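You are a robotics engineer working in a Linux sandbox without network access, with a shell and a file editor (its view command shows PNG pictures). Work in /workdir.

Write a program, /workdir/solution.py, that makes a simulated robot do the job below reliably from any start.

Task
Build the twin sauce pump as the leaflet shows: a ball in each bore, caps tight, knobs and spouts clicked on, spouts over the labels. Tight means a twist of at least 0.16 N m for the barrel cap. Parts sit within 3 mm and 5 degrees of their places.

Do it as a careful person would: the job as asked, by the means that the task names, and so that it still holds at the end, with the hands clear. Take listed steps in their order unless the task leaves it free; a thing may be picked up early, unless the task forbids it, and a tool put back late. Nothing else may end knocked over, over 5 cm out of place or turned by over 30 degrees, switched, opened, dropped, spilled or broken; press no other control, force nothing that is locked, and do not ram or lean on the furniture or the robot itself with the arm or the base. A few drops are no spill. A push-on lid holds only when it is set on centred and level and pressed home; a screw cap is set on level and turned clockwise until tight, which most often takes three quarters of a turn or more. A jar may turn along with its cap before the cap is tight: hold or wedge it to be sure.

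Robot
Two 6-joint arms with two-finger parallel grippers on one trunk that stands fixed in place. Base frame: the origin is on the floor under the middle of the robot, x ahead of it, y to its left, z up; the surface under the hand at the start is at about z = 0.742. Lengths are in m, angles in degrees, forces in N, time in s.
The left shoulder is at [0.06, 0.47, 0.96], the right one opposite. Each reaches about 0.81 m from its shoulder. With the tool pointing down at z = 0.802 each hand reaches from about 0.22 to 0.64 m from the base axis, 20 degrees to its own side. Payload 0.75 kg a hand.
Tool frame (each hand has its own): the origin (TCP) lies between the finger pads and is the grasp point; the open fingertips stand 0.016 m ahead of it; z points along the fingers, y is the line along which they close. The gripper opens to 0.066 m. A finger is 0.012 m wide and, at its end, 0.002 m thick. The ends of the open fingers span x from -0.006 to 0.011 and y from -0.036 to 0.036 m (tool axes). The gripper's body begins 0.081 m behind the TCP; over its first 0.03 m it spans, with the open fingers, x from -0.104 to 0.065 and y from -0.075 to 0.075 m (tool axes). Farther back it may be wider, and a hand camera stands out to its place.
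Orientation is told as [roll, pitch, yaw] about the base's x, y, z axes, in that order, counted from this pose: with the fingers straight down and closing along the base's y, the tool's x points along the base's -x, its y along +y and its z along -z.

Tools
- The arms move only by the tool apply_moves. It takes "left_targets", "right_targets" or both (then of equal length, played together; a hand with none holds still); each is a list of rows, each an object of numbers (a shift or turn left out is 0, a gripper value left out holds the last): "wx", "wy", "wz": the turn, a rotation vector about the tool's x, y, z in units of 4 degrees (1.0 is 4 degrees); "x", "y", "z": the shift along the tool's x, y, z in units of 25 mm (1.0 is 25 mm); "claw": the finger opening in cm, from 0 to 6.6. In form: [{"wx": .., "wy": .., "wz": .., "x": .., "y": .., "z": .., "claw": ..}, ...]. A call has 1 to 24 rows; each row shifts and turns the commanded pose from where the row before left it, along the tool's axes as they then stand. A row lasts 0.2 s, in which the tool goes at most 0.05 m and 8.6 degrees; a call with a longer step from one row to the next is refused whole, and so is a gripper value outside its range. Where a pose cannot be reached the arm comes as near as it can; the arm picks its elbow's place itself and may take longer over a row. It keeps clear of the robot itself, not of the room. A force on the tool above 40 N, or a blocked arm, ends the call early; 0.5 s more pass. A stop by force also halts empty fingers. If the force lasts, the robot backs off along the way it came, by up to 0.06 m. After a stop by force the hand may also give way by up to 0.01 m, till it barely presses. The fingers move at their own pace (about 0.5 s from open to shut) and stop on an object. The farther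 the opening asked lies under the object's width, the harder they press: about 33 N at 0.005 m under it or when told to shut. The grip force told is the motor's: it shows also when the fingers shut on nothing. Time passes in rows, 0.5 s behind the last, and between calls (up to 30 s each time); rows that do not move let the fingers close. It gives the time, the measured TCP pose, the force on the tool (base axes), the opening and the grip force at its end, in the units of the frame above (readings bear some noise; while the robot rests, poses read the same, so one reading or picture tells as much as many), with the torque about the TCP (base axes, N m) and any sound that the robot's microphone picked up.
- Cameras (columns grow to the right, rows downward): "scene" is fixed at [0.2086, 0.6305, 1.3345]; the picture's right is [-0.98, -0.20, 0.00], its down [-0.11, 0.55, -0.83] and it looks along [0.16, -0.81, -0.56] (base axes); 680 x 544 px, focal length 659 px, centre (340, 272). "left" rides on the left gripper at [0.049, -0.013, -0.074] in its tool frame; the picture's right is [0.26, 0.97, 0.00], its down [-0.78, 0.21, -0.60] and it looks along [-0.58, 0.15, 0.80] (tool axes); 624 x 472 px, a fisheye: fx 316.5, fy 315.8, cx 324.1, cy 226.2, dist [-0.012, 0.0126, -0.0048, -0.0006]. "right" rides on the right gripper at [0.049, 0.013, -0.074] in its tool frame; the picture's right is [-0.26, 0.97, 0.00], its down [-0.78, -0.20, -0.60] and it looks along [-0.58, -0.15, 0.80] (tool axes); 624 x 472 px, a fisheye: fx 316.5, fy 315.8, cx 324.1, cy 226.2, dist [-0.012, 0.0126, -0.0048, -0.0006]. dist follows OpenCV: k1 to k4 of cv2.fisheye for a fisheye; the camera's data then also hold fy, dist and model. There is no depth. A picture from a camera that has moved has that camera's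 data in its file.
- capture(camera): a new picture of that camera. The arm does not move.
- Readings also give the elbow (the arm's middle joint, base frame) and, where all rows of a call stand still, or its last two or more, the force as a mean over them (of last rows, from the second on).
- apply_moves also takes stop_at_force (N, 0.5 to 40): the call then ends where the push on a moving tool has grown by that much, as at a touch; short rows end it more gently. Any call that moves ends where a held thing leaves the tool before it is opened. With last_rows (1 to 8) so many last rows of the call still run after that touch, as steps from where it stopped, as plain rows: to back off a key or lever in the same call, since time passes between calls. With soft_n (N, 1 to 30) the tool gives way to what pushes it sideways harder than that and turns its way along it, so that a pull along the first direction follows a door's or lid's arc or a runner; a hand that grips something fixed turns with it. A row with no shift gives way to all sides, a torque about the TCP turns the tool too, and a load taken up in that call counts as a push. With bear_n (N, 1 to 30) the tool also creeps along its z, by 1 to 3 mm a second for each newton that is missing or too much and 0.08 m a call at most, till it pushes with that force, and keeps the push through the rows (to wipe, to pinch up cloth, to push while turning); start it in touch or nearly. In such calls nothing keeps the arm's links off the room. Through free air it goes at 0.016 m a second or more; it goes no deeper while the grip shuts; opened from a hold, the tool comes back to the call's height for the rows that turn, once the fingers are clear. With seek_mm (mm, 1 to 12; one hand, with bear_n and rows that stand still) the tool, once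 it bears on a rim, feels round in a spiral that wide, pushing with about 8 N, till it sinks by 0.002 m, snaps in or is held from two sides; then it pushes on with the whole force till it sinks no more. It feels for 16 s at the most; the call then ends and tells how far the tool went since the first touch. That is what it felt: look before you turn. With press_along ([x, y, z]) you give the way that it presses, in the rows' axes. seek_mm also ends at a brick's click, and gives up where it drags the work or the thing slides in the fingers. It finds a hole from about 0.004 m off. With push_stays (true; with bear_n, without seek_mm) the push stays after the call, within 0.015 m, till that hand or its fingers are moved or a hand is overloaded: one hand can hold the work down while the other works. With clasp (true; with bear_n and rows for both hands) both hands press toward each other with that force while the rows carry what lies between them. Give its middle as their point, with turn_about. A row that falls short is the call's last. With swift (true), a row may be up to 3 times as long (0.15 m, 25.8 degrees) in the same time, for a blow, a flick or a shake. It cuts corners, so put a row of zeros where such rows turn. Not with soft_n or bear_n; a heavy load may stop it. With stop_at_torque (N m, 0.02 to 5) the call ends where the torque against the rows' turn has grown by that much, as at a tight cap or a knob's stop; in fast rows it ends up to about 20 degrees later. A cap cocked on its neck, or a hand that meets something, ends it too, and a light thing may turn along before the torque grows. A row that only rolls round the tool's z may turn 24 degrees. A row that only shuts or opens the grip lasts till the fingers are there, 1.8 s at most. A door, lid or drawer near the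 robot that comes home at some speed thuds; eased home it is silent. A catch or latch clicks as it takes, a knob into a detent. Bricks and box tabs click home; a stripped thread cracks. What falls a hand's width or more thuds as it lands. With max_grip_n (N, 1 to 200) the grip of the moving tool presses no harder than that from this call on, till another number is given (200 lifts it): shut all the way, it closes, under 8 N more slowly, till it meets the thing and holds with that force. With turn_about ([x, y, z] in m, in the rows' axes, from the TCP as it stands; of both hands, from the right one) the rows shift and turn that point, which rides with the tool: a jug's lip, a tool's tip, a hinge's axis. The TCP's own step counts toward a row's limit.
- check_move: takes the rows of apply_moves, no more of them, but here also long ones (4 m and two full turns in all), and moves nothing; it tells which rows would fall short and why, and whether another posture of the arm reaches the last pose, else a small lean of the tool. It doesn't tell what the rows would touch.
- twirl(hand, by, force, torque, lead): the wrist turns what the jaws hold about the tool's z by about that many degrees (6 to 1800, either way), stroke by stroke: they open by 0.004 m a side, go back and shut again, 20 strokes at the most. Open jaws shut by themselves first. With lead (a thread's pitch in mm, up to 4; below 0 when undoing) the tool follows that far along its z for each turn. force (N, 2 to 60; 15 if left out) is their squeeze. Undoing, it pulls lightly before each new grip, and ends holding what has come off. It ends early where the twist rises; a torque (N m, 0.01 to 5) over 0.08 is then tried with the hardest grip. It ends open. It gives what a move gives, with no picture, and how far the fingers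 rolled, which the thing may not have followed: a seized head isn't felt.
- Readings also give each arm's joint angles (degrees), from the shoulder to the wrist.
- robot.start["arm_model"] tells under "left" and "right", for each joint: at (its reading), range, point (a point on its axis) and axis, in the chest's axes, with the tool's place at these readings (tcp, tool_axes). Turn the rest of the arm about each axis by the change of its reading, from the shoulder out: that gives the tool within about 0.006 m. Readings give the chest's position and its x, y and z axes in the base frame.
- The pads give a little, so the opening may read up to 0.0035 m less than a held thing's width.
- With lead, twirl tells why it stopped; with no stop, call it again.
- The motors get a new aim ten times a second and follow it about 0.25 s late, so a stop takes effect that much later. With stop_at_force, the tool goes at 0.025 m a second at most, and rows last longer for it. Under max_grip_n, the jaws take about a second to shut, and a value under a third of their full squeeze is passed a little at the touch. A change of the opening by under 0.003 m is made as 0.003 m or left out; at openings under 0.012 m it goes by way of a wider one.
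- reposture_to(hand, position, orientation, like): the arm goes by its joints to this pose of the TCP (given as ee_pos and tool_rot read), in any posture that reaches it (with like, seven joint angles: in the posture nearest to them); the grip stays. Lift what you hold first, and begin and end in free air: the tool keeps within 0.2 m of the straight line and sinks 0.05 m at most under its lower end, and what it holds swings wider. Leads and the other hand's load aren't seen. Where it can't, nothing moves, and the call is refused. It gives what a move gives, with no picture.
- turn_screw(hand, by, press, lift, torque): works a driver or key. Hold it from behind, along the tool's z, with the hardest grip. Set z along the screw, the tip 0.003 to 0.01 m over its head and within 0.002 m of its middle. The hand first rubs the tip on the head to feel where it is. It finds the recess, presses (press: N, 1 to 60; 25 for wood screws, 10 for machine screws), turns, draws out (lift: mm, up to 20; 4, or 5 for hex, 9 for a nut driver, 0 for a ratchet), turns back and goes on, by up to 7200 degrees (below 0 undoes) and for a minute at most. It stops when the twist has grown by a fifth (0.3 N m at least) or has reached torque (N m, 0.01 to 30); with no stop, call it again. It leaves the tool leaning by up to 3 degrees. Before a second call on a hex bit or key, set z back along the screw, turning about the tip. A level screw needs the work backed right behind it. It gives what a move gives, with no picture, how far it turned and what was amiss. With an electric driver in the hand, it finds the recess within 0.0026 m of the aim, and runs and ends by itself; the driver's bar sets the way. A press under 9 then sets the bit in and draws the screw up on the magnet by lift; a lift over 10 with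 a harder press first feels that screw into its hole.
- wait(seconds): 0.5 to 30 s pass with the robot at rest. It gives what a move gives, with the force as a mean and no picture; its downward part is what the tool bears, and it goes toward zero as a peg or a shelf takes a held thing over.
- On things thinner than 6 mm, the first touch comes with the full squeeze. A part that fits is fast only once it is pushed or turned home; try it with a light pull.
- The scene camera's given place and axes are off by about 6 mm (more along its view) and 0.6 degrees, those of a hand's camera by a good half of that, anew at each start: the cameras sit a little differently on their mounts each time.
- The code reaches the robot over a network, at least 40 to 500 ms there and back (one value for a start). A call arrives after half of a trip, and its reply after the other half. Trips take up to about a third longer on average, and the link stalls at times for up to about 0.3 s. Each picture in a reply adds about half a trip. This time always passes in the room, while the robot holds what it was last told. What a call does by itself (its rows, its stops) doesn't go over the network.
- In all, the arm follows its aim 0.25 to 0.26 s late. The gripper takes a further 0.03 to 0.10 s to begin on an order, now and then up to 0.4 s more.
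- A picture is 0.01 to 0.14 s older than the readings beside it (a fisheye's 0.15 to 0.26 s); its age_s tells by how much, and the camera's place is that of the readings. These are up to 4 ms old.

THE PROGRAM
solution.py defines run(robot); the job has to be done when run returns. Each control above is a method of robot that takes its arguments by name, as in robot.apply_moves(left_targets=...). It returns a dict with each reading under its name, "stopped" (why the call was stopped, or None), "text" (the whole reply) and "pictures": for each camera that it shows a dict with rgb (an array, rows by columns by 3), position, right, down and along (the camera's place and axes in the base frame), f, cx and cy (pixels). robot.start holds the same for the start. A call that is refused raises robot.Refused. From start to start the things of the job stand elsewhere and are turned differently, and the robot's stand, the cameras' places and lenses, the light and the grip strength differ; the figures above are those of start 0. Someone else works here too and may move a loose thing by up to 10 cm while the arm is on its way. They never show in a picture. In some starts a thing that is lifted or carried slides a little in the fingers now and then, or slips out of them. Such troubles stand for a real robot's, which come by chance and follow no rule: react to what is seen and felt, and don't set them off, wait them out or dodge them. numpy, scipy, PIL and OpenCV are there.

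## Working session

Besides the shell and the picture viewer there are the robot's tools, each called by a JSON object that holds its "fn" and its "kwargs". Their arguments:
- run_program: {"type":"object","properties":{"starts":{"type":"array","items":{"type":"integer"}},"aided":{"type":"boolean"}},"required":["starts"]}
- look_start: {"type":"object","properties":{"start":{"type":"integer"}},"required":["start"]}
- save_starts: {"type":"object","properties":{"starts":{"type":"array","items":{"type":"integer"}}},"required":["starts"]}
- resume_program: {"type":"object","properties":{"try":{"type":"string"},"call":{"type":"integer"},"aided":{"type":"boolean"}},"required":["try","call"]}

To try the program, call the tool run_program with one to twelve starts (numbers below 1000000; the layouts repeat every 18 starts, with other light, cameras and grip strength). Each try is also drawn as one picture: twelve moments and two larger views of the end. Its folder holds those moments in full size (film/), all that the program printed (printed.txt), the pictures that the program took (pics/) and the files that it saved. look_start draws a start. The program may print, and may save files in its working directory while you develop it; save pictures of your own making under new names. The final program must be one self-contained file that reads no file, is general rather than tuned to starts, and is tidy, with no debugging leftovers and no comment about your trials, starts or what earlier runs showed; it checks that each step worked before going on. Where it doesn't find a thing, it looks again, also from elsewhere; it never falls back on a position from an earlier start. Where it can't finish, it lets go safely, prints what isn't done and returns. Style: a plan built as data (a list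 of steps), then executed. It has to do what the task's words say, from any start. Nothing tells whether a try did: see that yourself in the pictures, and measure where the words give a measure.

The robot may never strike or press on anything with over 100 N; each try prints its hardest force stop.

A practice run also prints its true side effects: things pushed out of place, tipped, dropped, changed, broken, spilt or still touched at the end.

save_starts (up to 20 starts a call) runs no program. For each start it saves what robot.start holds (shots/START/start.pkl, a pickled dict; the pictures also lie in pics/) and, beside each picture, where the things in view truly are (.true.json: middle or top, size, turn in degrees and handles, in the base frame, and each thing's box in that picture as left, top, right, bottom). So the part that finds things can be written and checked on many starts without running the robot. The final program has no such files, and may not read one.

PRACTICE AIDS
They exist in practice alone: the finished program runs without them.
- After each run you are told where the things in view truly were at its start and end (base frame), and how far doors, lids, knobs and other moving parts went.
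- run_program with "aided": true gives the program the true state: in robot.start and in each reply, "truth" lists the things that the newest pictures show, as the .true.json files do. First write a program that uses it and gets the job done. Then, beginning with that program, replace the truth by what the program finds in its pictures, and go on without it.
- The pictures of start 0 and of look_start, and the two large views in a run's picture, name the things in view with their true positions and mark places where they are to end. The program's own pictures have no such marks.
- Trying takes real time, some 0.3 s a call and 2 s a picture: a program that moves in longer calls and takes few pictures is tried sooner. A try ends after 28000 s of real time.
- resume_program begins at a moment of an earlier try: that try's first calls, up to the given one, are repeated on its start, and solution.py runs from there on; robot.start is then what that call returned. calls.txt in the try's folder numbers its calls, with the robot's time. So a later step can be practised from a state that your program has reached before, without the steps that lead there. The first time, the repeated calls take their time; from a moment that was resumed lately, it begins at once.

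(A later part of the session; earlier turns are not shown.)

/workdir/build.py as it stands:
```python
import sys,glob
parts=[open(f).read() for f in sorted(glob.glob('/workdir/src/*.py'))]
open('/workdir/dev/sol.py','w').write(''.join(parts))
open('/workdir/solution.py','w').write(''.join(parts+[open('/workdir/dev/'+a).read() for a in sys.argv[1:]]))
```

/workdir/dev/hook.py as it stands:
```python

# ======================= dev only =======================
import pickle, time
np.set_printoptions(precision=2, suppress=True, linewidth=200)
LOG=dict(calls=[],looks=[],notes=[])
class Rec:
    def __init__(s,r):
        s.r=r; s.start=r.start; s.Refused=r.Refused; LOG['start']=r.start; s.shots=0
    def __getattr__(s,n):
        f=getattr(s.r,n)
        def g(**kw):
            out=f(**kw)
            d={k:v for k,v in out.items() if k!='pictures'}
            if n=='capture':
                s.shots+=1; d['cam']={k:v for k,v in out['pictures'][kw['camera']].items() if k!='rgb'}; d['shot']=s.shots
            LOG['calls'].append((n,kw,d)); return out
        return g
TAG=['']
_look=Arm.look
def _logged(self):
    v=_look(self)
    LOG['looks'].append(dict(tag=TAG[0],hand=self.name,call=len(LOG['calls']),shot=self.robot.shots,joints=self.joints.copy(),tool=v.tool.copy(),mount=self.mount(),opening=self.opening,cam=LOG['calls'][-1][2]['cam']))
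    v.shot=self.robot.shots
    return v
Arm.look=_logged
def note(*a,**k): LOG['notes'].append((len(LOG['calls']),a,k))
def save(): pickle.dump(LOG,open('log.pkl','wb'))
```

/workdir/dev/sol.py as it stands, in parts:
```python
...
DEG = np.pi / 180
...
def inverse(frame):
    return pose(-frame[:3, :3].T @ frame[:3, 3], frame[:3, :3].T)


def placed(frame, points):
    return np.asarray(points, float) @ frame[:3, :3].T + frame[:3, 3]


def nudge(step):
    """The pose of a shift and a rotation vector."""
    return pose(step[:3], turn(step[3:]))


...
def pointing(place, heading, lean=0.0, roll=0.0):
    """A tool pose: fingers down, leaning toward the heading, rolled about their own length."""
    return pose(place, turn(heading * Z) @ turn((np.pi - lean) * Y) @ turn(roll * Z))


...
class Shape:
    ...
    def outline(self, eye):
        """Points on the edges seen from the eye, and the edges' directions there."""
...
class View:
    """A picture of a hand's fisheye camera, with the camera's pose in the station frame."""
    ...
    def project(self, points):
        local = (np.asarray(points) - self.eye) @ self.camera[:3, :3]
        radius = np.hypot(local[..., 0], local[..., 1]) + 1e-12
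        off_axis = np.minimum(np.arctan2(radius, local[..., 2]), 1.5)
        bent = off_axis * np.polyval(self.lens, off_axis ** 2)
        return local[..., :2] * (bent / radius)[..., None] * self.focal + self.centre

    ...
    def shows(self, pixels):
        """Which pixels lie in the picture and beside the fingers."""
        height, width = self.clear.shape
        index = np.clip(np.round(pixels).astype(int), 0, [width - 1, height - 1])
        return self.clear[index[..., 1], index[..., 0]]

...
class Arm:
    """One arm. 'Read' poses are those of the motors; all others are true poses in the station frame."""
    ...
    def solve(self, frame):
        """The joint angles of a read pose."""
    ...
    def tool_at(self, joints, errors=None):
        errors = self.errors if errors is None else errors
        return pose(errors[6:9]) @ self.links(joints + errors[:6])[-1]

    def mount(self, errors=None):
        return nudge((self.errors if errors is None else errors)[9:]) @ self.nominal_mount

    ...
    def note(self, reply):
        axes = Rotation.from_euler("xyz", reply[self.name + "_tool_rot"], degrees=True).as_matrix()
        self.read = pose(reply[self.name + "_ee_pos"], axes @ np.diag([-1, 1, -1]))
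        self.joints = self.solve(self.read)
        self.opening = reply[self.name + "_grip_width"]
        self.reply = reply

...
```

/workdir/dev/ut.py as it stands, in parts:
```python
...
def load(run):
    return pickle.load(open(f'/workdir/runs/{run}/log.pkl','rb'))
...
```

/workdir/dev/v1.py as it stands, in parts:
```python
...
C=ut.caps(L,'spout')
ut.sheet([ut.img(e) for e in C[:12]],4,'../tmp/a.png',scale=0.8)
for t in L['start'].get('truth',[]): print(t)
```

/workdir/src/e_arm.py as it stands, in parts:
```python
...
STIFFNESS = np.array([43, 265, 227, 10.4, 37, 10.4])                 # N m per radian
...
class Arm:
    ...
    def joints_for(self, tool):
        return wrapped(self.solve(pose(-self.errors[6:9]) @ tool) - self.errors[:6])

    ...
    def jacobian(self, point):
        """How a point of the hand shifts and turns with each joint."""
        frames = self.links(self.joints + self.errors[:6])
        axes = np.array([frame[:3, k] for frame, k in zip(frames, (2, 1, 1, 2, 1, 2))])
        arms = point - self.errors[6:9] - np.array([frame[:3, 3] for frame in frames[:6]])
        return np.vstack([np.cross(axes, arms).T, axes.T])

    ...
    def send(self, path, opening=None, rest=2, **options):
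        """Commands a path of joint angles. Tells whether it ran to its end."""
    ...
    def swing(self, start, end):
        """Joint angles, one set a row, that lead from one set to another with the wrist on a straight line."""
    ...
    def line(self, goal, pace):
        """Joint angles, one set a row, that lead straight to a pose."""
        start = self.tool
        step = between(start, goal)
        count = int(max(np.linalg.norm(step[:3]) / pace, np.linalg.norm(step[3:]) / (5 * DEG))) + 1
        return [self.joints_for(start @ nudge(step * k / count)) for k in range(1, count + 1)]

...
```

```bash
cd /workdir/dev && cat > lg.py <<'E'
from sol import *
import pickle,glob,ut,time
np.set_printoptions(precision=2,suppress=True,linewidth=220)
class FR: pass
class Run:
    def __init__(s,name):
        s.dir=glob.glob(f'/workdir/runs/{name}*')[0]; s.L=pickle.load(open(s.dir+'/log.pkl','rb'))
        s.files=sorted([f for f in glob.glob(s.dir+'/pics/*.png')],key=lambda f:int(f.split('/')[-1].split('_')[0]))
        s.files=s.files[len(s.files)-sum(c[0]=='capture' for c in s.L['calls']):]
        s.looks=s.L['looks']; s.calls=s.L['calls']; s.notes=s.L['notes']
    def arm(s,h):
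        r=FR(); r.start=s.L.get('start0',s.L['start']); a=Arm(r,h)
        for n,x,k in s.notes:
            if x[0]=='errors' and x[1]==h: a.errors=x[2]
        return a
    def pic(s,l): return {**l['cam'],'rgb':cv2.imread(s.files[l['shot']-1])[:,:,::-1].copy()}
    def view(s,l,arm=None):
        if arm is None: return View(s.pic(l),l['tool'],l['mount'],l['opening'],l['joints'])
        return View(s.pic(l),arm.tool_at(l['joints']),arm.mount(),l['opening'],l['joints'])
def bgr(v,g=0.75): return np.ascontiguousarray((255*(v.rgb[:,:,::-1]/255.)**g).astype(np.uint8))
def crop(v,centre,half,out=400,shapes=(),g=0.75):
    c=v.project(centre); s=out/2/(half*316/np.linalg.norm(centre-v.eye))
    M=np.array([[s,0,out/2-s*c[0]],[0,s,out/2-s*c[1]]]); im=cv2.warpAffine(bgr(v,g),M,(out,out),flags=cv2.INTER_CUBIC)
    for sh,fr in shapes:
        p,_=sh.outline(placed(inverse(fr),v.eye)); px=v.project(placed(fr,p)); ok=v.shows(px)
        for q,o in zip(px*s+M[:,2],ok): cv2.circle(im,(int(round(q[0]*4)),int(round(q[1]*4))),4,(0,255,0) if o else (255,128,0),-1,cv2.LINE_AA,2)
    return im
def rows_to(frame,rows):
    out=[]
    for r in rows:
        frame=frame@nudge(np.array([r.get(k,0)*0.025 for k in 'xyz']+[r.get(k,0)*4*DEG for k in('wx','wy','wz')])); out.append(frame)
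    return out
def trace(R,h):
    a=R.arm(h); aim=a.aim; out=[]
    for i,(n,kw,d) in enumerate(R.calls):
        if h+'_targets' in kw:
            fr=rows_to(aim,kw[h+'_targets']); aim=fr[-1]; a.note(d)
            out.append((i,a.solve(aim),a.joints.copy(),d,len(fr)))
            if d['stopped']: aim=a.read
    return out
E
cat > t13.py <<'E'
from lg import *
R=Run('007_start0'); T=trace(R,'left')
k=[i for i,t in enumerate(T) if t[0]>38][0]
for j in range(k,k+26):
    i,c,q,d,n=T[j]; print(i,n,'dcmd',(c-T[j-1][1])/DEG,'dq',(q-T[j-1][2])/DEG,'lag',(c-q)/DEG, round(d['time_s'],1))
print(T[k][3]['text'])
E
python3 t13.py
```

```text
39 19 dcmd [-2.33 -1.15  3.08 -0.16 -0.83 87.97] dq [-2.12 -1.18  2.57 -0.12 -0.91 87.57] lag [-0.28 -0.92  0.44  0.   -0.08  0.29] 72.6
40 4 dcmd [-0.18  0.    0.    0.01 -0.38  0.08] dq [-0.21 -0.05  0.05  0.15 -0.29  0.29] lag [-0.25 -0.86  0.4  -0.13 -0.17  0.08] 74.1
41 4 dcmd [-0.02  0.   -0.   -0.24 -0.09 -0.34] dq [ 0.02 -0.01 -0.01 -0.28  0.01  0.11] lag [-0.29 -0.86  0.4  -0.09 -0.27 -0.37] 75.5
42 4 dcmd [ 0.01  0.   -0.    0.28 -0.06 -0.17] dq [-0.06 -0.06  0.06  0.15 -0.1  -0.26] lag [-0.22 -0.79  0.34  0.05 -0.24 -0.28] 77.0
44 24 dcmd [   2.96   -0.85    1.41   -0.04   -0.28 -135.22] dq [   2.71   -0.57    1.05   -0.11   -0.07 -134.9 ] lag [ 0.03 -1.07  0.7   0.12 -0.45 -0.59] 82.8
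45 10 dcmd [  0.86  -0.19   0.33  -0.01  -0.08 -41.15] dq [  0.75  -0.19   0.48   0.34  -0.38 -41.88] lag [ 0.14 -1.07  0.55 -0.23 -0.16  0.14] 85.5
46 4 dcmd [ 0.11 -0.1   0.03 -0.39  0.39  0.54] dq [ 0.16 -0.16  0.02 -0.43  0.05  0.55] lag [ 0.09 -1.02  0.56 -0.19  0.19  0.13] 86.9
47 4 dcmd [-0.    0.   -0.02  0.32  0.07 -0.34] dq [ 0.01 -0.04  0.05 -0.   -0.01  0.01] lag [ 0.08 -0.98  0.49  0.13  0.26 -0.22] 88.3
48 4 dcmd [-0.01  0.   -0.    0.12 -0.06 -0.11] dq [ 0.01 -0.04  0.05 -0.   -0.01  0.01] lag [ 0.06 -0.94  0.44  0.25  0.2  -0.34] 89.8
49 4 dcmd [-0.19  0.   -0.    0.12 -0.4  -0.12] dq [ 0.   -0.03 -0.01  0.    0.03 -0.  ] lag [-0.14 -0.91  0.45  0.37 -0.23 -0.46] 91.3
50 4 dcmd [-0.01  0.   -0.    0.14  0.03 -0.13] dq [-0.   -0.03  0.03  0.    0.   -0.  ] lag [-0.14 -0.88  0.42  0.51 -0.2  -0.6 ] 92.8
52 12 dcmd [-14.22  -4.18  13.03  44.07 -13.07 -11.03] dq [-14.12  -4.24  13.22  44.86 -13.34 -12.02] lag [-0.24 -0.81  0.23 -0.29  0.07  0.4 ] 96.0
53 4 dcmd [ 0.26  0.    0.   -0.52 -0.4   0.82] dq [-0.02 -0.02  0.    0.01 -0.08 -0.02] lag [ 0.04 -0.8   0.23 -0.82 -0.25  1.24] 97.5
54 4 dcmd [ 0.03  0.    0.   -0.46 -0.2   0.71] dq [ 0.07 -0.03  0.   -0.71 -0.32  1.22] lag [-0.01 -0.76  0.23 -0.57 -0.13  0.73] 99.0
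56 21 dcmd [ 28.8    4.99 -31.59 -43.91   2.34  98.71] dq [ 28.66   3.91 -31.08 -45.01   2.57  99.69] lag [ 0.13  0.32 -0.28  0.54 -0.36 -0.26] 104.1
57 4 dcmd [ 0.1  -1.55  1.01  0.97 -0.73 -0.97] dq [ 0.07 -0.04  0.22  0.55 -0.48 -0.48] lag [ 0.16 -1.19  0.51  0.96 -0.61 -0.75] 105.5
58 4 dcmd [ 0.05 -0.11  0.01  0.41 -0.05 -0.41] dq [ 0.07 -0.02  0.14  0.56 -0.42 -0.49] lag [ 0.14 -1.29  0.39  0.8  -0.25 -0.67] 106.9
59 4 dcmd [ 0.   -0.1  -0.92  0.01  0.58 -0.07] dq [ 0.01 -0.21 -0.09  0.36  0.29 -0.46] lag [ 0.13 -1.18 -0.45  0.45  0.04 -0.27] 108.4
60 4 dcmd [-0.01  0.    0.01 -0.46  0.01  0.51] dq [ 0.   -0.02 -0.23  0.1   0.05 -0.16] lag [ 0.12 -1.16 -0.21 -0.1  -0.    0.4 ] 109.8
61 4 dcmd [-0.01  1.44  0.97 -0.3  -0.    0.37] dq [ 0.    0.09  0.35 -0.46 -0.03  0.82] lag [ 0.11  0.2   0.41  0.06  0.03 -0.04] 111.3
63 16 dcmd [-11.58  15.1  -29.32  23.95  32.69 -69.25] dq [-11.24  14.68 -28.09  23.65  32.07 -69.07] lag [-0.22  0.62 -0.83  0.36  0.65 -0.22] 115.3
64 4 dcmd [-0.12  0.29 -0.31  0.08  0.44 -0.02] dq [-0.19  0.77 -0.94  0.01  1.08 -0.12] lag [-0.15  0.14 -0.19  0.42  0.01 -0.12] 116.7
65 4 dcmd [ 0.22 -1.64  1.19  0.06 -0.66  0.31] dq [ 0.02 -0.01  0.62  0.03 -0.46  0.06] lag [ 0.04 -1.49  0.38  0.46 -0.19  0.12] 118.2
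66 4 dcmd [ 0.   -0.24 -0.92  0.05  0.    0.02] dq [-0.01 -0.08 -0.49  0.42  0.08  0.13] lag [ 0.05 -1.65 -0.05  0.09 -0.27  0.01] 119.6
67 4 dcmd [-0.31  0.08  0.   -0.18  0.79 -0.47] dq [-0.19 -0.12 -0.09 -0.17  0.14 -0.3 ] lag [-0.08 -1.45  0.04  0.08  0.38 -0.16] 121.1
68 4 dcmd [ 0.37 -0.18  1.1  -0.21 -0.63  0.43] dq [ 0.06 -0.15  0.92 -0.2  -0.11  0.12] lag [ 0.24 -1.48  0.22  0.08 -0.14  0.15] 122.5
time_s: 72.6
left_ee_pos: [0.3135, 0.1669, 0.8042]
left_tool_rot: [0.3, -0.5, -137.6]
left_ft_force: [6.5, -7.7, -6.2]
left_mean force: [6.46, -6.99, -5.58]
left_wrist_torque: [0.04, 0.09, 0.05]
left_grip_width: 0.066
left_grasp_force: 0.0
left_joint angles: [49.9, 23.9, 0.0, 109.5, 0.6, 46.2, -88.2]
left_elbow: [0.173, 0.3351, 1.2101]
right_ee_pos: [0.2678, -0.4216, 1.0221]
right_tool_rot: [0.7, -0.6, 0.2]
right_ft_force: [0.2, 1.0, 0.4]
right_mean force: [0.69, 0.72, 0.18]
right_wrist_torque: [-0.03, 0.0, -0.07]
right_grip_width: 0.066
right_grasp_force: 0.2
right_joint angles: [12.6, -27.9, 0.0, 123.8, 0.5, 83.4, 12.3]
right_elbow: [-0.025, -0.4888, 1.253]
left joints allow a turn about the tool's z of: [80.0, -260.0]
chest position: [0.0001, -0.0, 0.9598]
chest axes: [[1.0, 0.0, 0.0], [0.0, 1.0, 0.0], [0.0, 0.0, 1.0]]
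```

```bash
cd /workdir/dev && cat > t13.py <<'E'
from lg import *
R=Run('007_start0'); T=trace(R,'left'); a=R.arm('left'); a.errors=np.zeros(15)
k=[i for i,t in enumerate(T) if t[0]>43][0]
for j in range(k,k+22):
    i,c,q,d,n=T[j]; a.note(d); J=a.jacobian(a.read[:3,3]); F=np.r_[d.get('left_mean force',d['left_ft_force']),d['left_wrist_torque']]
    tau=-J.T@F
    qq=np.array(d['left_joint angles'])[[0,1,3,4,5,6]]
    print(i,n,'dq',(q-T[j-1][2])/DEG,'lag',(c-q)/DEG,'tau/kp',tau/STIFFNESS/DEG,'q',qq)
E
python3 t13.py
```

```text
44 24 dq [   2.71   -0.57    1.05   -0.11   -0.07 -134.9 ] lag [ 0.03 -1.07  0.7   0.12 -0.45 -0.59] tau/kp [ 0.51 -0.11  0.78  0.63  3.05 -0.16] q [ 47.4  23.2 110.7   0.8  45.8  46.5]
45 10 dq [  0.75  -0.19   0.48   0.34  -0.38 -41.88] lag [ 0.14 -1.07  0.55 -0.23 -0.16  0.14] tau/kp [-0.05 -0.15  0.56  0.66  2.26  0.39] q [ 46.6  23.  111.1   0.5  45.5  88.4]
46 4 dq [ 0.16 -0.16  0.02 -0.43  0.05  0.55] lag [ 0.09 -1.02  0.56 -0.19  0.19  0.13] tau/kp [ 0.15 -0.18  0.67 -0.08  3.34 -0.13] q [ 46.4  22.9 111.2   0.9  45.5  87.8]
47 4 dq [ 0.01 -0.04  0.05 -0.   -0.01  0.01] lag [ 0.08 -0.98  0.49  0.13  0.26 -0.22] tau/kp [ 0.3  -0.14  0.64 -0.08  3.05 -0.4 ] q [ 46.4  22.8 111.2   0.9  45.5  87.8]
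48 4 dq [ 0.01 -0.04  0.05 -0.   -0.01  0.01] lag [ 0.06 -0.94  0.44  0.25  0.2  -0.34] tau/kp [ 0.4  -0.16  0.58  0.2   2.81 -0.29] q [ 46.4  22.8 111.2   0.9  45.5  87.8]
49 4 dq [ 0.   -0.03 -0.01  0.    0.03 -0.  ] lag [-0.14 -0.91  0.45  0.37 -0.23 -0.46] tau/kp [-0.   -0.17  0.5   0.32  2.15  0.07] q [ 46.4  22.7 111.3   0.9  45.5  87.8]
50 4 dq [-0.   -0.03  0.03  0.    0.   -0.  ] lag [-0.14 -0.88  0.42  0.51 -0.2  -0.6 ] tau/kp [ 0.02 -0.13  0.59  0.67  2.36  0.29] q [ 46.4  22.7 111.3   0.9  45.5  87.8]
52 12 dq [-14.12  -4.24  13.22  44.86 -13.34 -12.02] lag [-0.24 -0.81  0.23 -0.29  0.07  0.4 ] tau/kp [ 0.64 -0.18  0.58 -1.02  1.87  0.44] q [ 60.6  18.5 124.4 -44.   32.3  99.9]
53 4 dq [-0.02 -0.02  0.    0.01 -0.08 -0.02] lag [ 0.04 -0.8   0.23 -0.82 -0.25  1.24] tau/kp [ 0.68 -0.15  0.31  0.24  1.14  0.61] q [ 60.6  18.5 124.5 -44.   32.1  99.8]
54 4 dq [ 0.07 -0.03  0.   -0.71 -0.32  1.22] lag [-0.01 -0.76  0.23 -0.57 -0.13  0.73] tau/kp [ 0.89 -0.26  0.37 -1.26  1.41 -0.44] q [ 60.5  18.4 124.5 -43.2  31.7  98.5]
56 21 dq [ 28.66   3.91 -31.08 -45.01   2.57  99.69] lag [ 0.13  0.32 -0.28  0.54 -0.36 -0.26] tau/kp [ 0.27 -0.05 -0.69 -0.41 -2.57 -0.38] q [31.8 22.4 93.4  1.7 34.4 -1.1]
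57 4 dq [ 0.07 -0.04  0.22  0.55 -0.48 -0.48] lag [ 0.16 -1.19  0.51  0.96 -0.61 -0.75] tau/kp [-0.1  -0.17  0.6   0.49  2.31  0.3 ] q [31.8 22.3 93.5  1.2 34.  -0.6]
58 4 dq [ 0.07 -0.02  0.14  0.56 -0.42 -0.49] lag [ 0.14 -1.29  0.39  0.8  -0.25 -0.67] tau/kp [-0.21 -0.18  0.72  0.42  2.68  0.3 ] q [31.7 22.3 93.7  0.6 33.6 -0.1]
59 4 dq [ 0.01 -0.21 -0.09  0.36  0.29 -0.46] lag [ 0.13 -1.18 -0.45  0.45  0.04 -0.27] tau/kp [-0.17 -0.55 -0.16  0.31  0.57  0.26] q [31.7 22.1 93.6  0.3 33.8  0.4]
60 4 dq [ 0.   -0.02 -0.23  0.1   0.05 -0.16] lag [ 0.12 -1.16 -0.21 -0.1  -0.    0.4 ] tau/kp [-0.19 -0.58 -0.44  0.29 -0.43  0.43] q [31.7 22.1 93.4  0.2 33.8  0.5]
61 4 dq [ 0.    0.09  0.35 -0.46 -0.03  0.82] lag [ 0.11  0.2   0.41  0.06  0.03 -0.04] tau/kp [ 0.42  0.37  0.32  0.1   0.65 -0.18] q [31.7 22.1 93.8  0.7 33.8 -0.4]
63 16 dq [-11.24  14.68 -28.09  23.65  32.07 -69.07] lag [-0.22  0.62 -0.83  0.36  0.65 -0.22] tau/kp [-1.56 -0.19 -0.87  1.84 -3.73  0.16] q [ 43.   36.8  65.7 -23.   65.9  68.8]
64 4 dq [-0.19  0.77 -0.94  0.01  1.08 -0.12] lag [-0.15  0.14 -0.19  0.42  0.01 -0.12] tau/kp [-1.62 -0.21 -0.91  1.89 -3.96  0.43] q [ 43.1  37.6  64.7 -23.   67.   68.9]
65 4 dq [ 0.02 -0.01  0.62  0.03 -0.46  0.06] lag [ 0.04 -1.49  0.38  0.46 -0.19  0.12] tau/kp [ 1.84 -0.01  0.94 -0.02  4.9   0.27] q [ 43.1  37.6  65.3 -23.1  66.5  68.9]
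66 4 dq [-0.01 -0.08 -0.49  0.42  0.08  0.13] lag [ 0.05 -1.65 -0.05  0.09 -0.27  0.01] tau/kp [ 0.55 -0.51  0.05  1.67  1.82 -0.03] q [ 43.1  37.5  64.9 -23.4  66.6  68.7]
67 4 dq [-0.19 -0.12 -0.09 -0.17  0.14 -0.3 ] lag [-0.08 -1.45  0.04  0.08  0.38 -0.16] tau/kp [ 1.27 -0.17  0.71  0.03  4.5  -0.02] q [ 43.3  37.3  64.9 -23.3  66.6  69. ]
68 4 dq [ 0.06 -0.15  0.92 -0.2  -0.11  0.12] lag [ 0.24 -1.48  0.22  0.08 -0.14  0.15] tau/kp [ 1.96 -0.01  0.99 -1.06  5.07  0.09] q [ 43.3  37.2  65.7 -23.1  66.6  68.9]
```

```bash
cd /workdir && cat > dev/x2.py <<'E'

def run(robot):
    robot=Rec(robot)
    try: work(robot)
    finally: save()
def work(robot):
    arm=Arm(robot,'left')
    for n,goal in enumerate((pointing([0.45,0.15,0.2],-40*DEG,10*DEG,20*DEG),pointing([0.3,0.25,0.15],10*DEG,25*DEG,-60*DEG))):
        arm.send(arm.swing(arm.joints,arm.joints_for(goal)),rest=1)
        for _ in range(5): arm.send([],rest=1); note('settle',n)
        q=arm.solve(arm.aim)
        for j in range(6):
            st=[0.1,0.3,0.2,0.2,0.15,0.2][j]*DEG
            for k in list(range(1,8))+list(range(6,-8,-1))+list(range(-6,1)):
                arm.send([q+np.eye(6)[j]*k*st],rest=1); note('stair',n,j,k)
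E
python3 build.py hook.py x2.py
```

```text
(no output)
```

{"fn": "run_program", "kwargs": {"starts": [0,5]}}

```text
start 0: the program ran to its end; ended at 368 s after 349 calls; force stops 0; side effects: none; picture: runs/008_start0/film.png
truly, at the start (base frame, m): valve ball middle [0.321, 0.178, 0.749], turned -19.0 degrees; valve ball middle [0.617, -0.178, 0.749], turned 89.0 degrees; plunger middle [0.57, 0.155, 0.815], turned 90.0 degrees; return spring middle [0.398, 0.113, 0.76], turned 58.0 degrees; portion collar middle [0.298, -0.031, 0.748], turned 19.0 degrees; valve ball middle [0.508, 0.088, 0.749], turned 154.0 degrees; valve ball middle [0.343, -0.026, 0.749], turned 22.0 degrees; plunger middle [0.57, -0.335, 0.815], turned 90.0 degrees; return spring middle [0.609, -0.267, 0.76], turned 130.0 degrees; portion collar middle [0.47, -0.239, 0.748], turned 120.0 degrees; barrel cap middle [0.561, -0.053, 0.75], turned 80.0 degrees; plunger knob middle [0.338, -0.14, 0.754], turned -64.0 degrees; spout middle [0.339, 0.094, 0.754], turned -85.0 degrees; barrel cap middle [0.415, -0.348, 0.75], turned -5.0 degrees; plunger knob middle [0.348, -0.232, 0.754], turned 13.0 degrees; spout middle [0.293, -0.215, 0.754], turned 5.0 degrees
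truly, at the end (base frame, m): valve ball middle [0.321, 0.178, 0.749], turned -19.0 degrees; valve ball middle [0.617, -0.178, 0.749], turned 89.0 degrees; plunger middle [0.57, 0.155, 0.815], turned 90.0 degrees; return spring middle [0.398, 0.113, 0.76], turned 58.0 degrees; portion collar middle [0.298, -0.031, 0.748], turned 19.0 degrees; valve ball middle [0.508, 0.088, 0.749], turned 154.0 degrees; valve ball middle [0.343, -0.026, 0.749], turned 22.0 degrees; plunger middle [0.57, -0.335, 0.815], turned 90.0 degrees; return spring middle [0.609, -0.267, 0.76], turned 130.0 degrees; portion collar middle [0.47, -0.239, 0.748], turned 120.0 degrees; barrel cap middle [0.561, -0.053, 0.75], turned 80.0 degrees; plunger knob middle [0.338, -0.14, 0.754], turned -64.0 degrees; spout middle [0.339, 0.094, 0.754], turned -85.0 degrees; barrel cap middle [0.415, -0.348, 0.75], turned -5.0 degrees; plunger knob middle [0.348, -0.232, 0.754], turned 13.0 degrees; spout middle [0.293, -0.215, 0.754], turned 5.0 degrees

start 5: the program ran to its end; ended at 459 s after 349 calls; force stops 0; side effects: none; picture: runs/008_start5/film.png
truly, at the start (base frame, m): valve ball middle [0.668, 0.284, 0.749], turned 135.0 degrees; valve ball middle [0.342, 0.221, 0.749], turned 5.0 degrees; plunger middle [0.62, 0.305, 0.815], turned 90.0 degrees; return spring middle [0.413, 0.178, 0.76], turned -53.0 degrees; portion collar middle [0.61, 0.063, 0.748], turned 45.0 degrees; valve ball middle [0.533, 0.223, 0.749], turned 157.0 degrees; valve ball middle [0.328, -0.046, 0.749], turned -49.0 degrees; plunger middle [0.62, -0.185, 0.815], turned 90.0 degrees; return spring middle [0.368, -0.251, 0.759], turned 170.0 degrees; portion collar middle [0.469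, -0.164, 0.748], turned -108.0 degrees; barrel cap middle [0.647, 0.142, 0.75], turned -178.0 degrees; plunger knob middle [0.4, -0.047, 0.754], turned -22.0 degrees; spout middle [0.317, 0.088, 0.753], turned 175.0 degrees; barrel cap middle [0.338, -0.101, 0.75], turned -2.0 degrees; plunger knob middle [0.385, 0.081, 0.754], turned 174.0 degrees; spout middle [0.486, 0.287, 0.754], turned -1.0 degrees
truly, at the end (base frame, m): valve ball middle [0.668, 0.284, 0.749], turned 135.0 degrees; valve ball middle [0.342, 0.221, 0.749], turned 5.0 degrees; plunger middle [0.62, 0.305, 0.815], turned 90.0 degrees; return spring middle [0.413, 0.178, 0.76], turned -53.0 degrees; portion collar middle [0.61, 0.063, 0.748], turned 45.0 degrees; valve ball middle [0.533, 0.223, 0.749], turned 157.0 degrees; valve ball middle [0.328, -0.046, 0.749], turned -49.0 degrees; plunger middle [0.62, -0.185, 0.815], turned 90.0 degrees; return spring middle [0.368, -0.251, 0.759], turned 170.0 degrees; portion collar middle [0.469, -0.164, 0.748], turned -108.0 degrees; barrel cap middle [0.647, 0.142, 0.75], turned -178.0 degrees; plunger knob middle [0.4, -0.047, 0.754], turned -22.0 degrees; spout middle [0.317, 0.088, 0.753], turned 175.0 degrees; barrel cap middle [0.338, -0.101, 0.75], turned -2.0 degrees; plunger knob middle [0.385, 0.081, 0.754], turned 174.0 degrees; spout middle [0.486, 0.287, 0.754], turned -1.0 degrees
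```

```bash
cd /workdir/dev && cat > t14.py <<'E'
from lg import *
im=np.full((4*260,6*300,3),255,np.uint8)
for ri,run in enumerate(('008_start0','008_start5')):
  R=Run(run); T={t[0]+1:t for t in trace(R,'left')}
  for n in (0,1):
    print(run,n); 
    for c,x,_ in R.notes:
        if x[0]=='settle' and x[1]==n: print('  ',(T[c][1]-T[c][2])/DEG)
    for j in range(6):
        D=np.array([(T[c][1][j],T[c][2][j]) for c,x,_ in R.notes if x[:3]==('stair',n,j)])/DEG
        D-=D[-1,0]; s=110/np.abs(D[:,0]).max(); o=np.array([j*300+150,(ri*2+n)*260+130])
        P=np.round(o+D*[s,-s]).astype(np.int32); cv2.polylines(im,[P],False,(200,0,0),1,cv2.LINE_AA)
        for p in P: cv2.circle(im,tuple(p),2,(0,0,200),-1)
        cv2.line(im,tuple(o+[-110,110]),tuple(o+[110,-110]),(0,160,0),1); cv2.putText(im,'j%d +-%.1f'%(j,110/s),tuple(o+[-140,-110]),0,0.5,(0,0,0),1)
cv2.imwrite('../tmp/a.png',im)
E
python3 t14.py
```

```text
008_start0 0
   [ 0.08  0.26 -0.    0.19 -0.43  0.08]
   [ 0.07  0.24  0.02  0.19 -0.44  0.07]
   [ 0.07  0.21  0.07  0.19 -0.46  0.07]
   [ 0.06  0.2   0.09  0.19 -0.46  0.06]
   [ 0.05  0.18  0.12  0.19 -0.47  0.06]
008_start0 1
   [-0.13 -0.4   0.22  0.01 -0.02  0.33]
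   [-0.13 -0.42  0.22 -0.   -0.    0.35]
   [-0.12 -0.4   0.19 -0.01  0.    0.35]
   [-0.12 -0.4   0.19 -0.01  0.    0.35]
   [-0.12 -0.37  0.16 -0.01  0.    0.36]
008_start5 0
   [ 0.06  0.13 -0.1  -0.61 -0.37  0.54]
   [ 0.04  0.17 -0.15 -0.57 -0.27  0.52]
   [ 0.09  0.15 -0.13 -0.68 -0.24  0.62]
   [ 0.1   0.13 -0.08 -0.68 -0.25  0.62]
   [ 0.11  0.17 -0.11 -0.68 -0.27  0.63]
008_start5 1
   [-0.17 -0.84  0.6  -0.26 -0.49 -0.04]
   [-0.17 -0.82  0.57 -0.26 -0.48 -0.03]
   [-0.17 -0.82  0.57 -0.26 -0.48 -0.03]
   [-0.16 -0.8   0.55 -0.26 -0.48 -0.02]
   [-0.11 -0.76  0.47 -0.4  -0.42  0.14]
```

View /workdir/tmp/a.png

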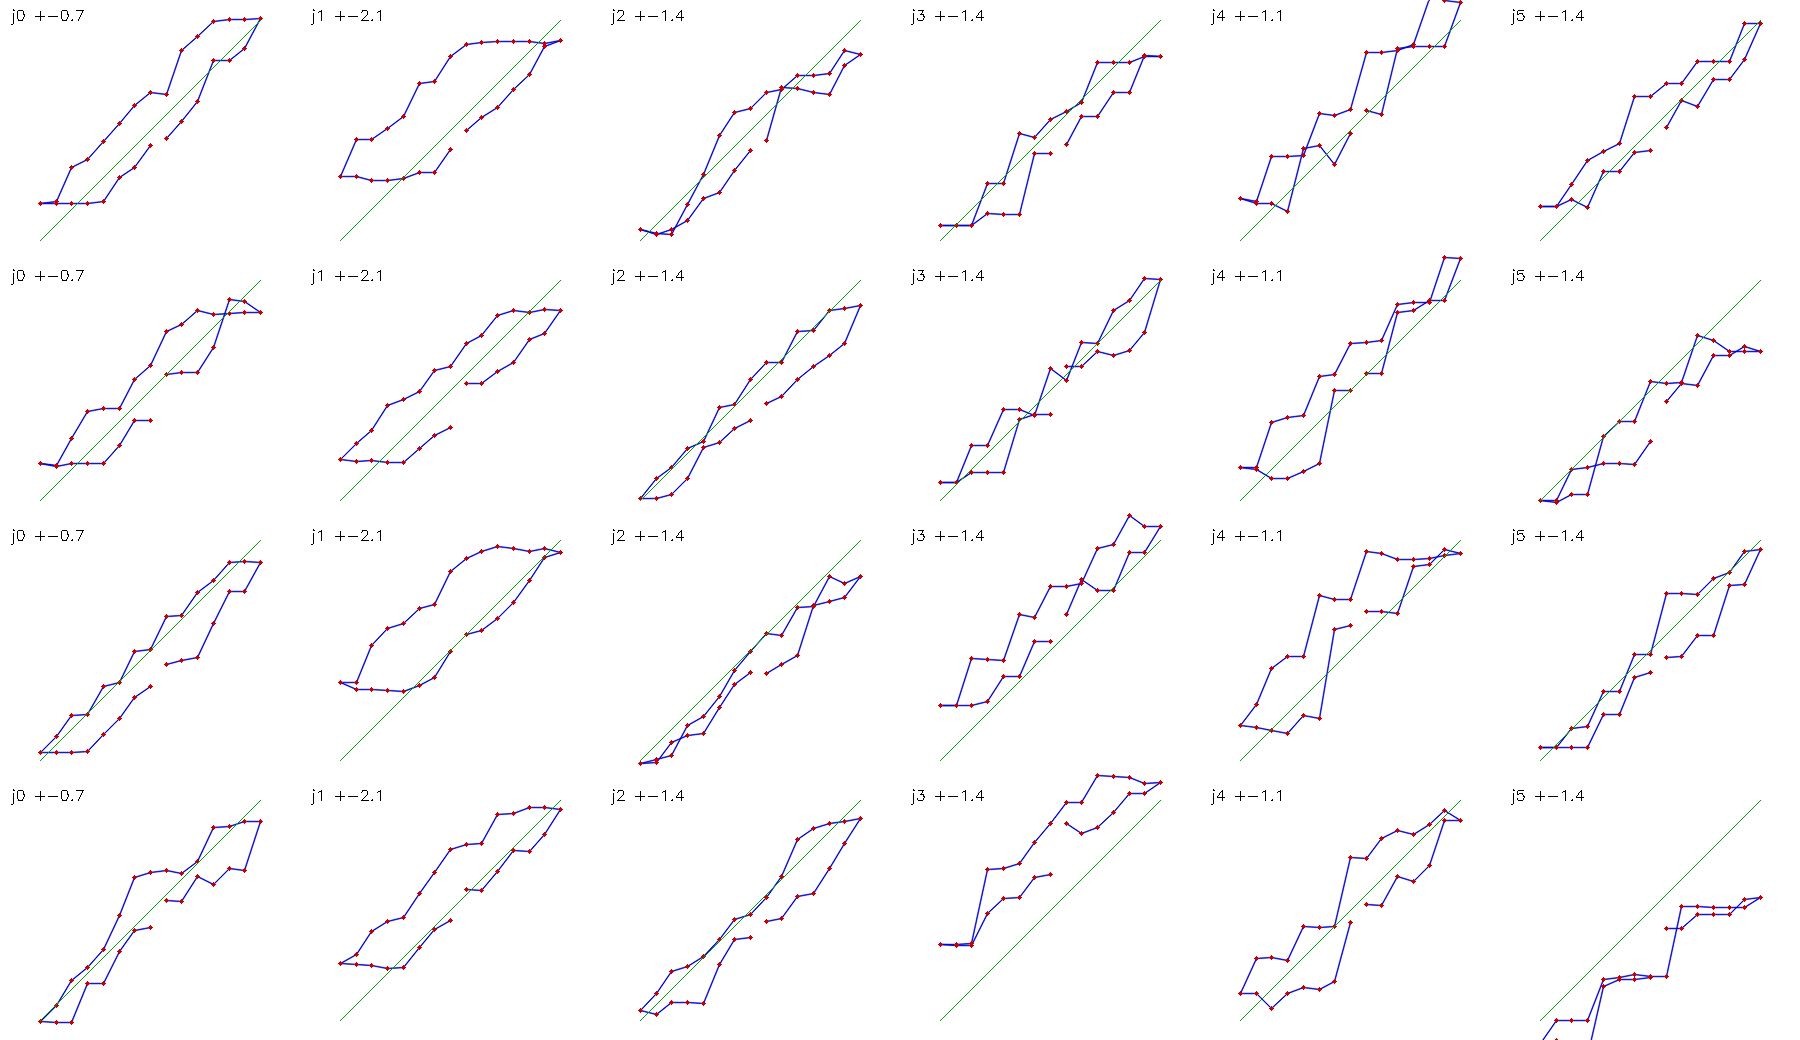

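```bash
cd /workdir && cat > dev/x2.py <<'E'

def run(robot):
    robot=Rec(robot)
    try: work(robot)
    finally: save()
def work(robot):
    arm=Arm(robot,'left')
    for n,goal in enumerate((pointing([0.45,0.15,0.2],-40*DEG,10*DEG,20*DEG),pointing([0.3,0.25,0.15],10*DEG,25*DEG,-60*DEG))):
        arm.send(arm.swing(arm.joints,arm.joints_for(goal)),rest=1)
        for _ in range(2): arm.send([],rest=1); note('settle',n)
        q=arm.solve(arm.aim); w=np.eye(6)[5]*2.5*DEG
        for j in range(6):
            st=[0.1,0.3,0.2,0.2,0.15,0.2][j]*DEG
            for k in list(range(1,8))+list(range(6,-8,-1))+list(range(-6,1)):
                g=q+np.eye(6)[j]*k*st
                arm.send([g+w,g],rest=1); note('stair',n,j,k)
E
python3 build.py hook.py x2.py
```

```text
(no output)
```

{"fn": "run_program", "kwargs": {"starts": [0,5], "aided": true}}

```text
start 0: the program ran to its end; ended at 430 s after 343 calls; force stops 0; side effects: none; picture: runs/009_start0/film.png
truly, at the start (base frame, m): valve ball middle [0.321, 0.178, 0.749], turned -19.0 degrees; valve ball middle [0.617, -0.178, 0.749], turned 89.0 degrees; plunger middle [0.57, 0.155, 0.815], turned 90.0 degrees; return spring middle [0.398, 0.113, 0.76], turned 58.0 degrees; portion collar middle [0.298, -0.031, 0.748], turned 19.0 degrees; valve ball middle [0.508, 0.088, 0.749], turned 154.0 degrees; valve ball middle [0.343, -0.026, 0.749], turned 22.0 degrees; plunger middle [0.57, -0.335, 0.815], turned 90.0 degrees; return spring middle [0.609, -0.267, 0.76], turned 130.0 degrees; portion collar middle [0.47, -0.239, 0.748], turned 120.0 degrees; barrel cap middle [0.561, -0.053, 0.75], turned 80.0 degrees; plunger knob middle [0.338, -0.14, 0.754], turned -64.0 degrees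; spout middle [0.339, 0.094, 0.754], turned -85.0 degrees; barrel cap middle [0.415, -0.348, 0.75], turned -5.0 degrees; plunger knob middle [0.348, -0.232, 0.754], turned 13.0 degrees; spout middle [0.293, -0.215, 0.754], turned 5.0 degrees
truly, at the end (base frame, m): valve ball middle [0.321, 0.178, 0.749], turned -19.0 degrees; valve ball middle [0.617, -0.178, 0.749], turned 89.0 degrees; plunger middle [0.57, 0.155, 0.815], turned 90.0 degrees; return spring middle [0.398, 0.113, 0.76], turned 58.0 degrees; portion collar middle [0.298, -0.031, 0.748], turned 19.0 degrees; valve ball middle [0.508, 0.088, 0.749], turned 154.0 degrees; valve ball middle [0.343, -0.026, 0.749], turned 22.0 degrees; plunger middle [0.57, -0.335, 0.815], turned 90.0 degrees; return spring middle [0.609, -0.267, 0.76], turned 130.0 degrees; portion collar middle [0.47, -0.239, 0.748], turned 120.0 degrees; barrel cap middle [0.561, -0.053, 0.75], turned 80.0 degrees; plunger knob middle [0.338, -0.14, 0.754], turned -64.0 degrees; spout middle [0.339, 0.094, 0.754], turned -85.0 degrees; barrel cap middle [0.415, -0.348, 0.75], turned -5.0 degrees; plunger knob middle [0.348, -0.232, 0.754], turned 13.0 degrees; spout middle [0.293, -0.215, 0.754], turned 5.0 degrees

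start 5: the program ran to its end; ended at 521 s after 343 calls; force stops 0; side effects: none; picture: runs/009_start5/film.png
truly, at the start (base frame, m): valve ball middle [0.668, 0.284, 0.749], turned 135.0 degrees; valve ball middle [0.342, 0.221, 0.749], turned 5.0 degrees; plunger middle [0.62, 0.305, 0.815], turned 90.0 degrees; return spring middle [0.413, 0.178, 0.76], turned -53.0 degrees; portion collar middle [0.61, 0.063, 0.748], turned 45.0 degrees; valve ball middle [0.533, 0.223, 0.749], turned 157.0 degrees; valve ball middle [0.328, -0.046, 0.749], turned -49.0 degrees; plunger middle [0.62, -0.185, 0.815], turned 90.0 degrees; return spring middle [0.368, -0.251, 0.759], turned 170.0 degrees; portion collar middle [0.469, -0.164, 0.748], turned -108.0 degrees; barrel cap middle [0.647, 0.142, 0.75], turned -178.0 degrees; plunger knob middle [0.4, -0.047, 0.754], turned -22.0 degrees; spout middle [0.317, 0.088, 0.753], turned 175.0 degrees; barrel cap middle [0.338, -0.101, 0.75], turned -2.0 degrees; plunger knob middle [0.385, 0.081, 0.754], turned 174.0 degrees; spout middle [0.486, 0.287, 0.754], turned -1.0 degrees
truly, at the end (base frame, m): valve ball middle [0.668, 0.284, 0.749], turned 135.0 degrees; valve ball middle [0.342, 0.221, 0.749], turned 5.0 degrees; plunger middle [0.62, 0.305, 0.815], turned 90.0 degrees; return spring middle [0.413, 0.178, 0.76], turned -53.0 degrees; portion collar middle [0.61, 0.063, 0.748], turned 45.0 degrees; valve ball middle [0.533, 0.223, 0.749], turned 157.0 degrees; valve ball middle [0.328, -0.046, 0.749], turned -49.0 degrees; plunger middle [0.62, -0.185, 0.815], turned 90.0 degrees; return spring middle [0.368, -0.251, 0.759], turned 170.0 degrees; portion collar middle [0.469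, -0.164, 0.748], turned -108.0 degrees; barrel cap middle [0.647, 0.142, 0.75], turned -178.0 degrees; plunger knob middle [0.4, -0.047, 0.754], turned -22.0 degrees; spout middle [0.317, 0.088, 0.753], turned 175.0 degrees; barrel cap middle [0.338, -0.101, 0.75], turned -2.0 degrees; plunger knob middle [0.385, 0.081, 0.754], turned 174.0 degrees; spout middle [0.486, 0.287, 0.754], turned -1.0 degrees
```

```bash
cd /workdir/dev && sed -i 's/008_/009_/g' t14.py && python3 t14.py
```

```text
009_start0 0
   [ 0.13  0.17  0.13  0.17 -0.69  0.32]
   [ 0.12  0.16  0.17  0.17 -0.72  0.32]
009_start0 1
   [-0.1  -0.4   0.09 -0.01  0.08  0.11]
   [-0.1  -0.4   0.09 -0.01  0.08  0.11]
009_start5 0
   [-0.14  0.26 -0.31 -0.19 -0.29  0.  ]
   [-0.12  0.22 -0.24 -0.19 -0.33  0.01]
009_start5 1
   [-0.2  -0.77  0.42 -0.3  -0.3   0.36]
   [-0.18 -0.76  0.41 -0.3  -0.3   0.38]
```

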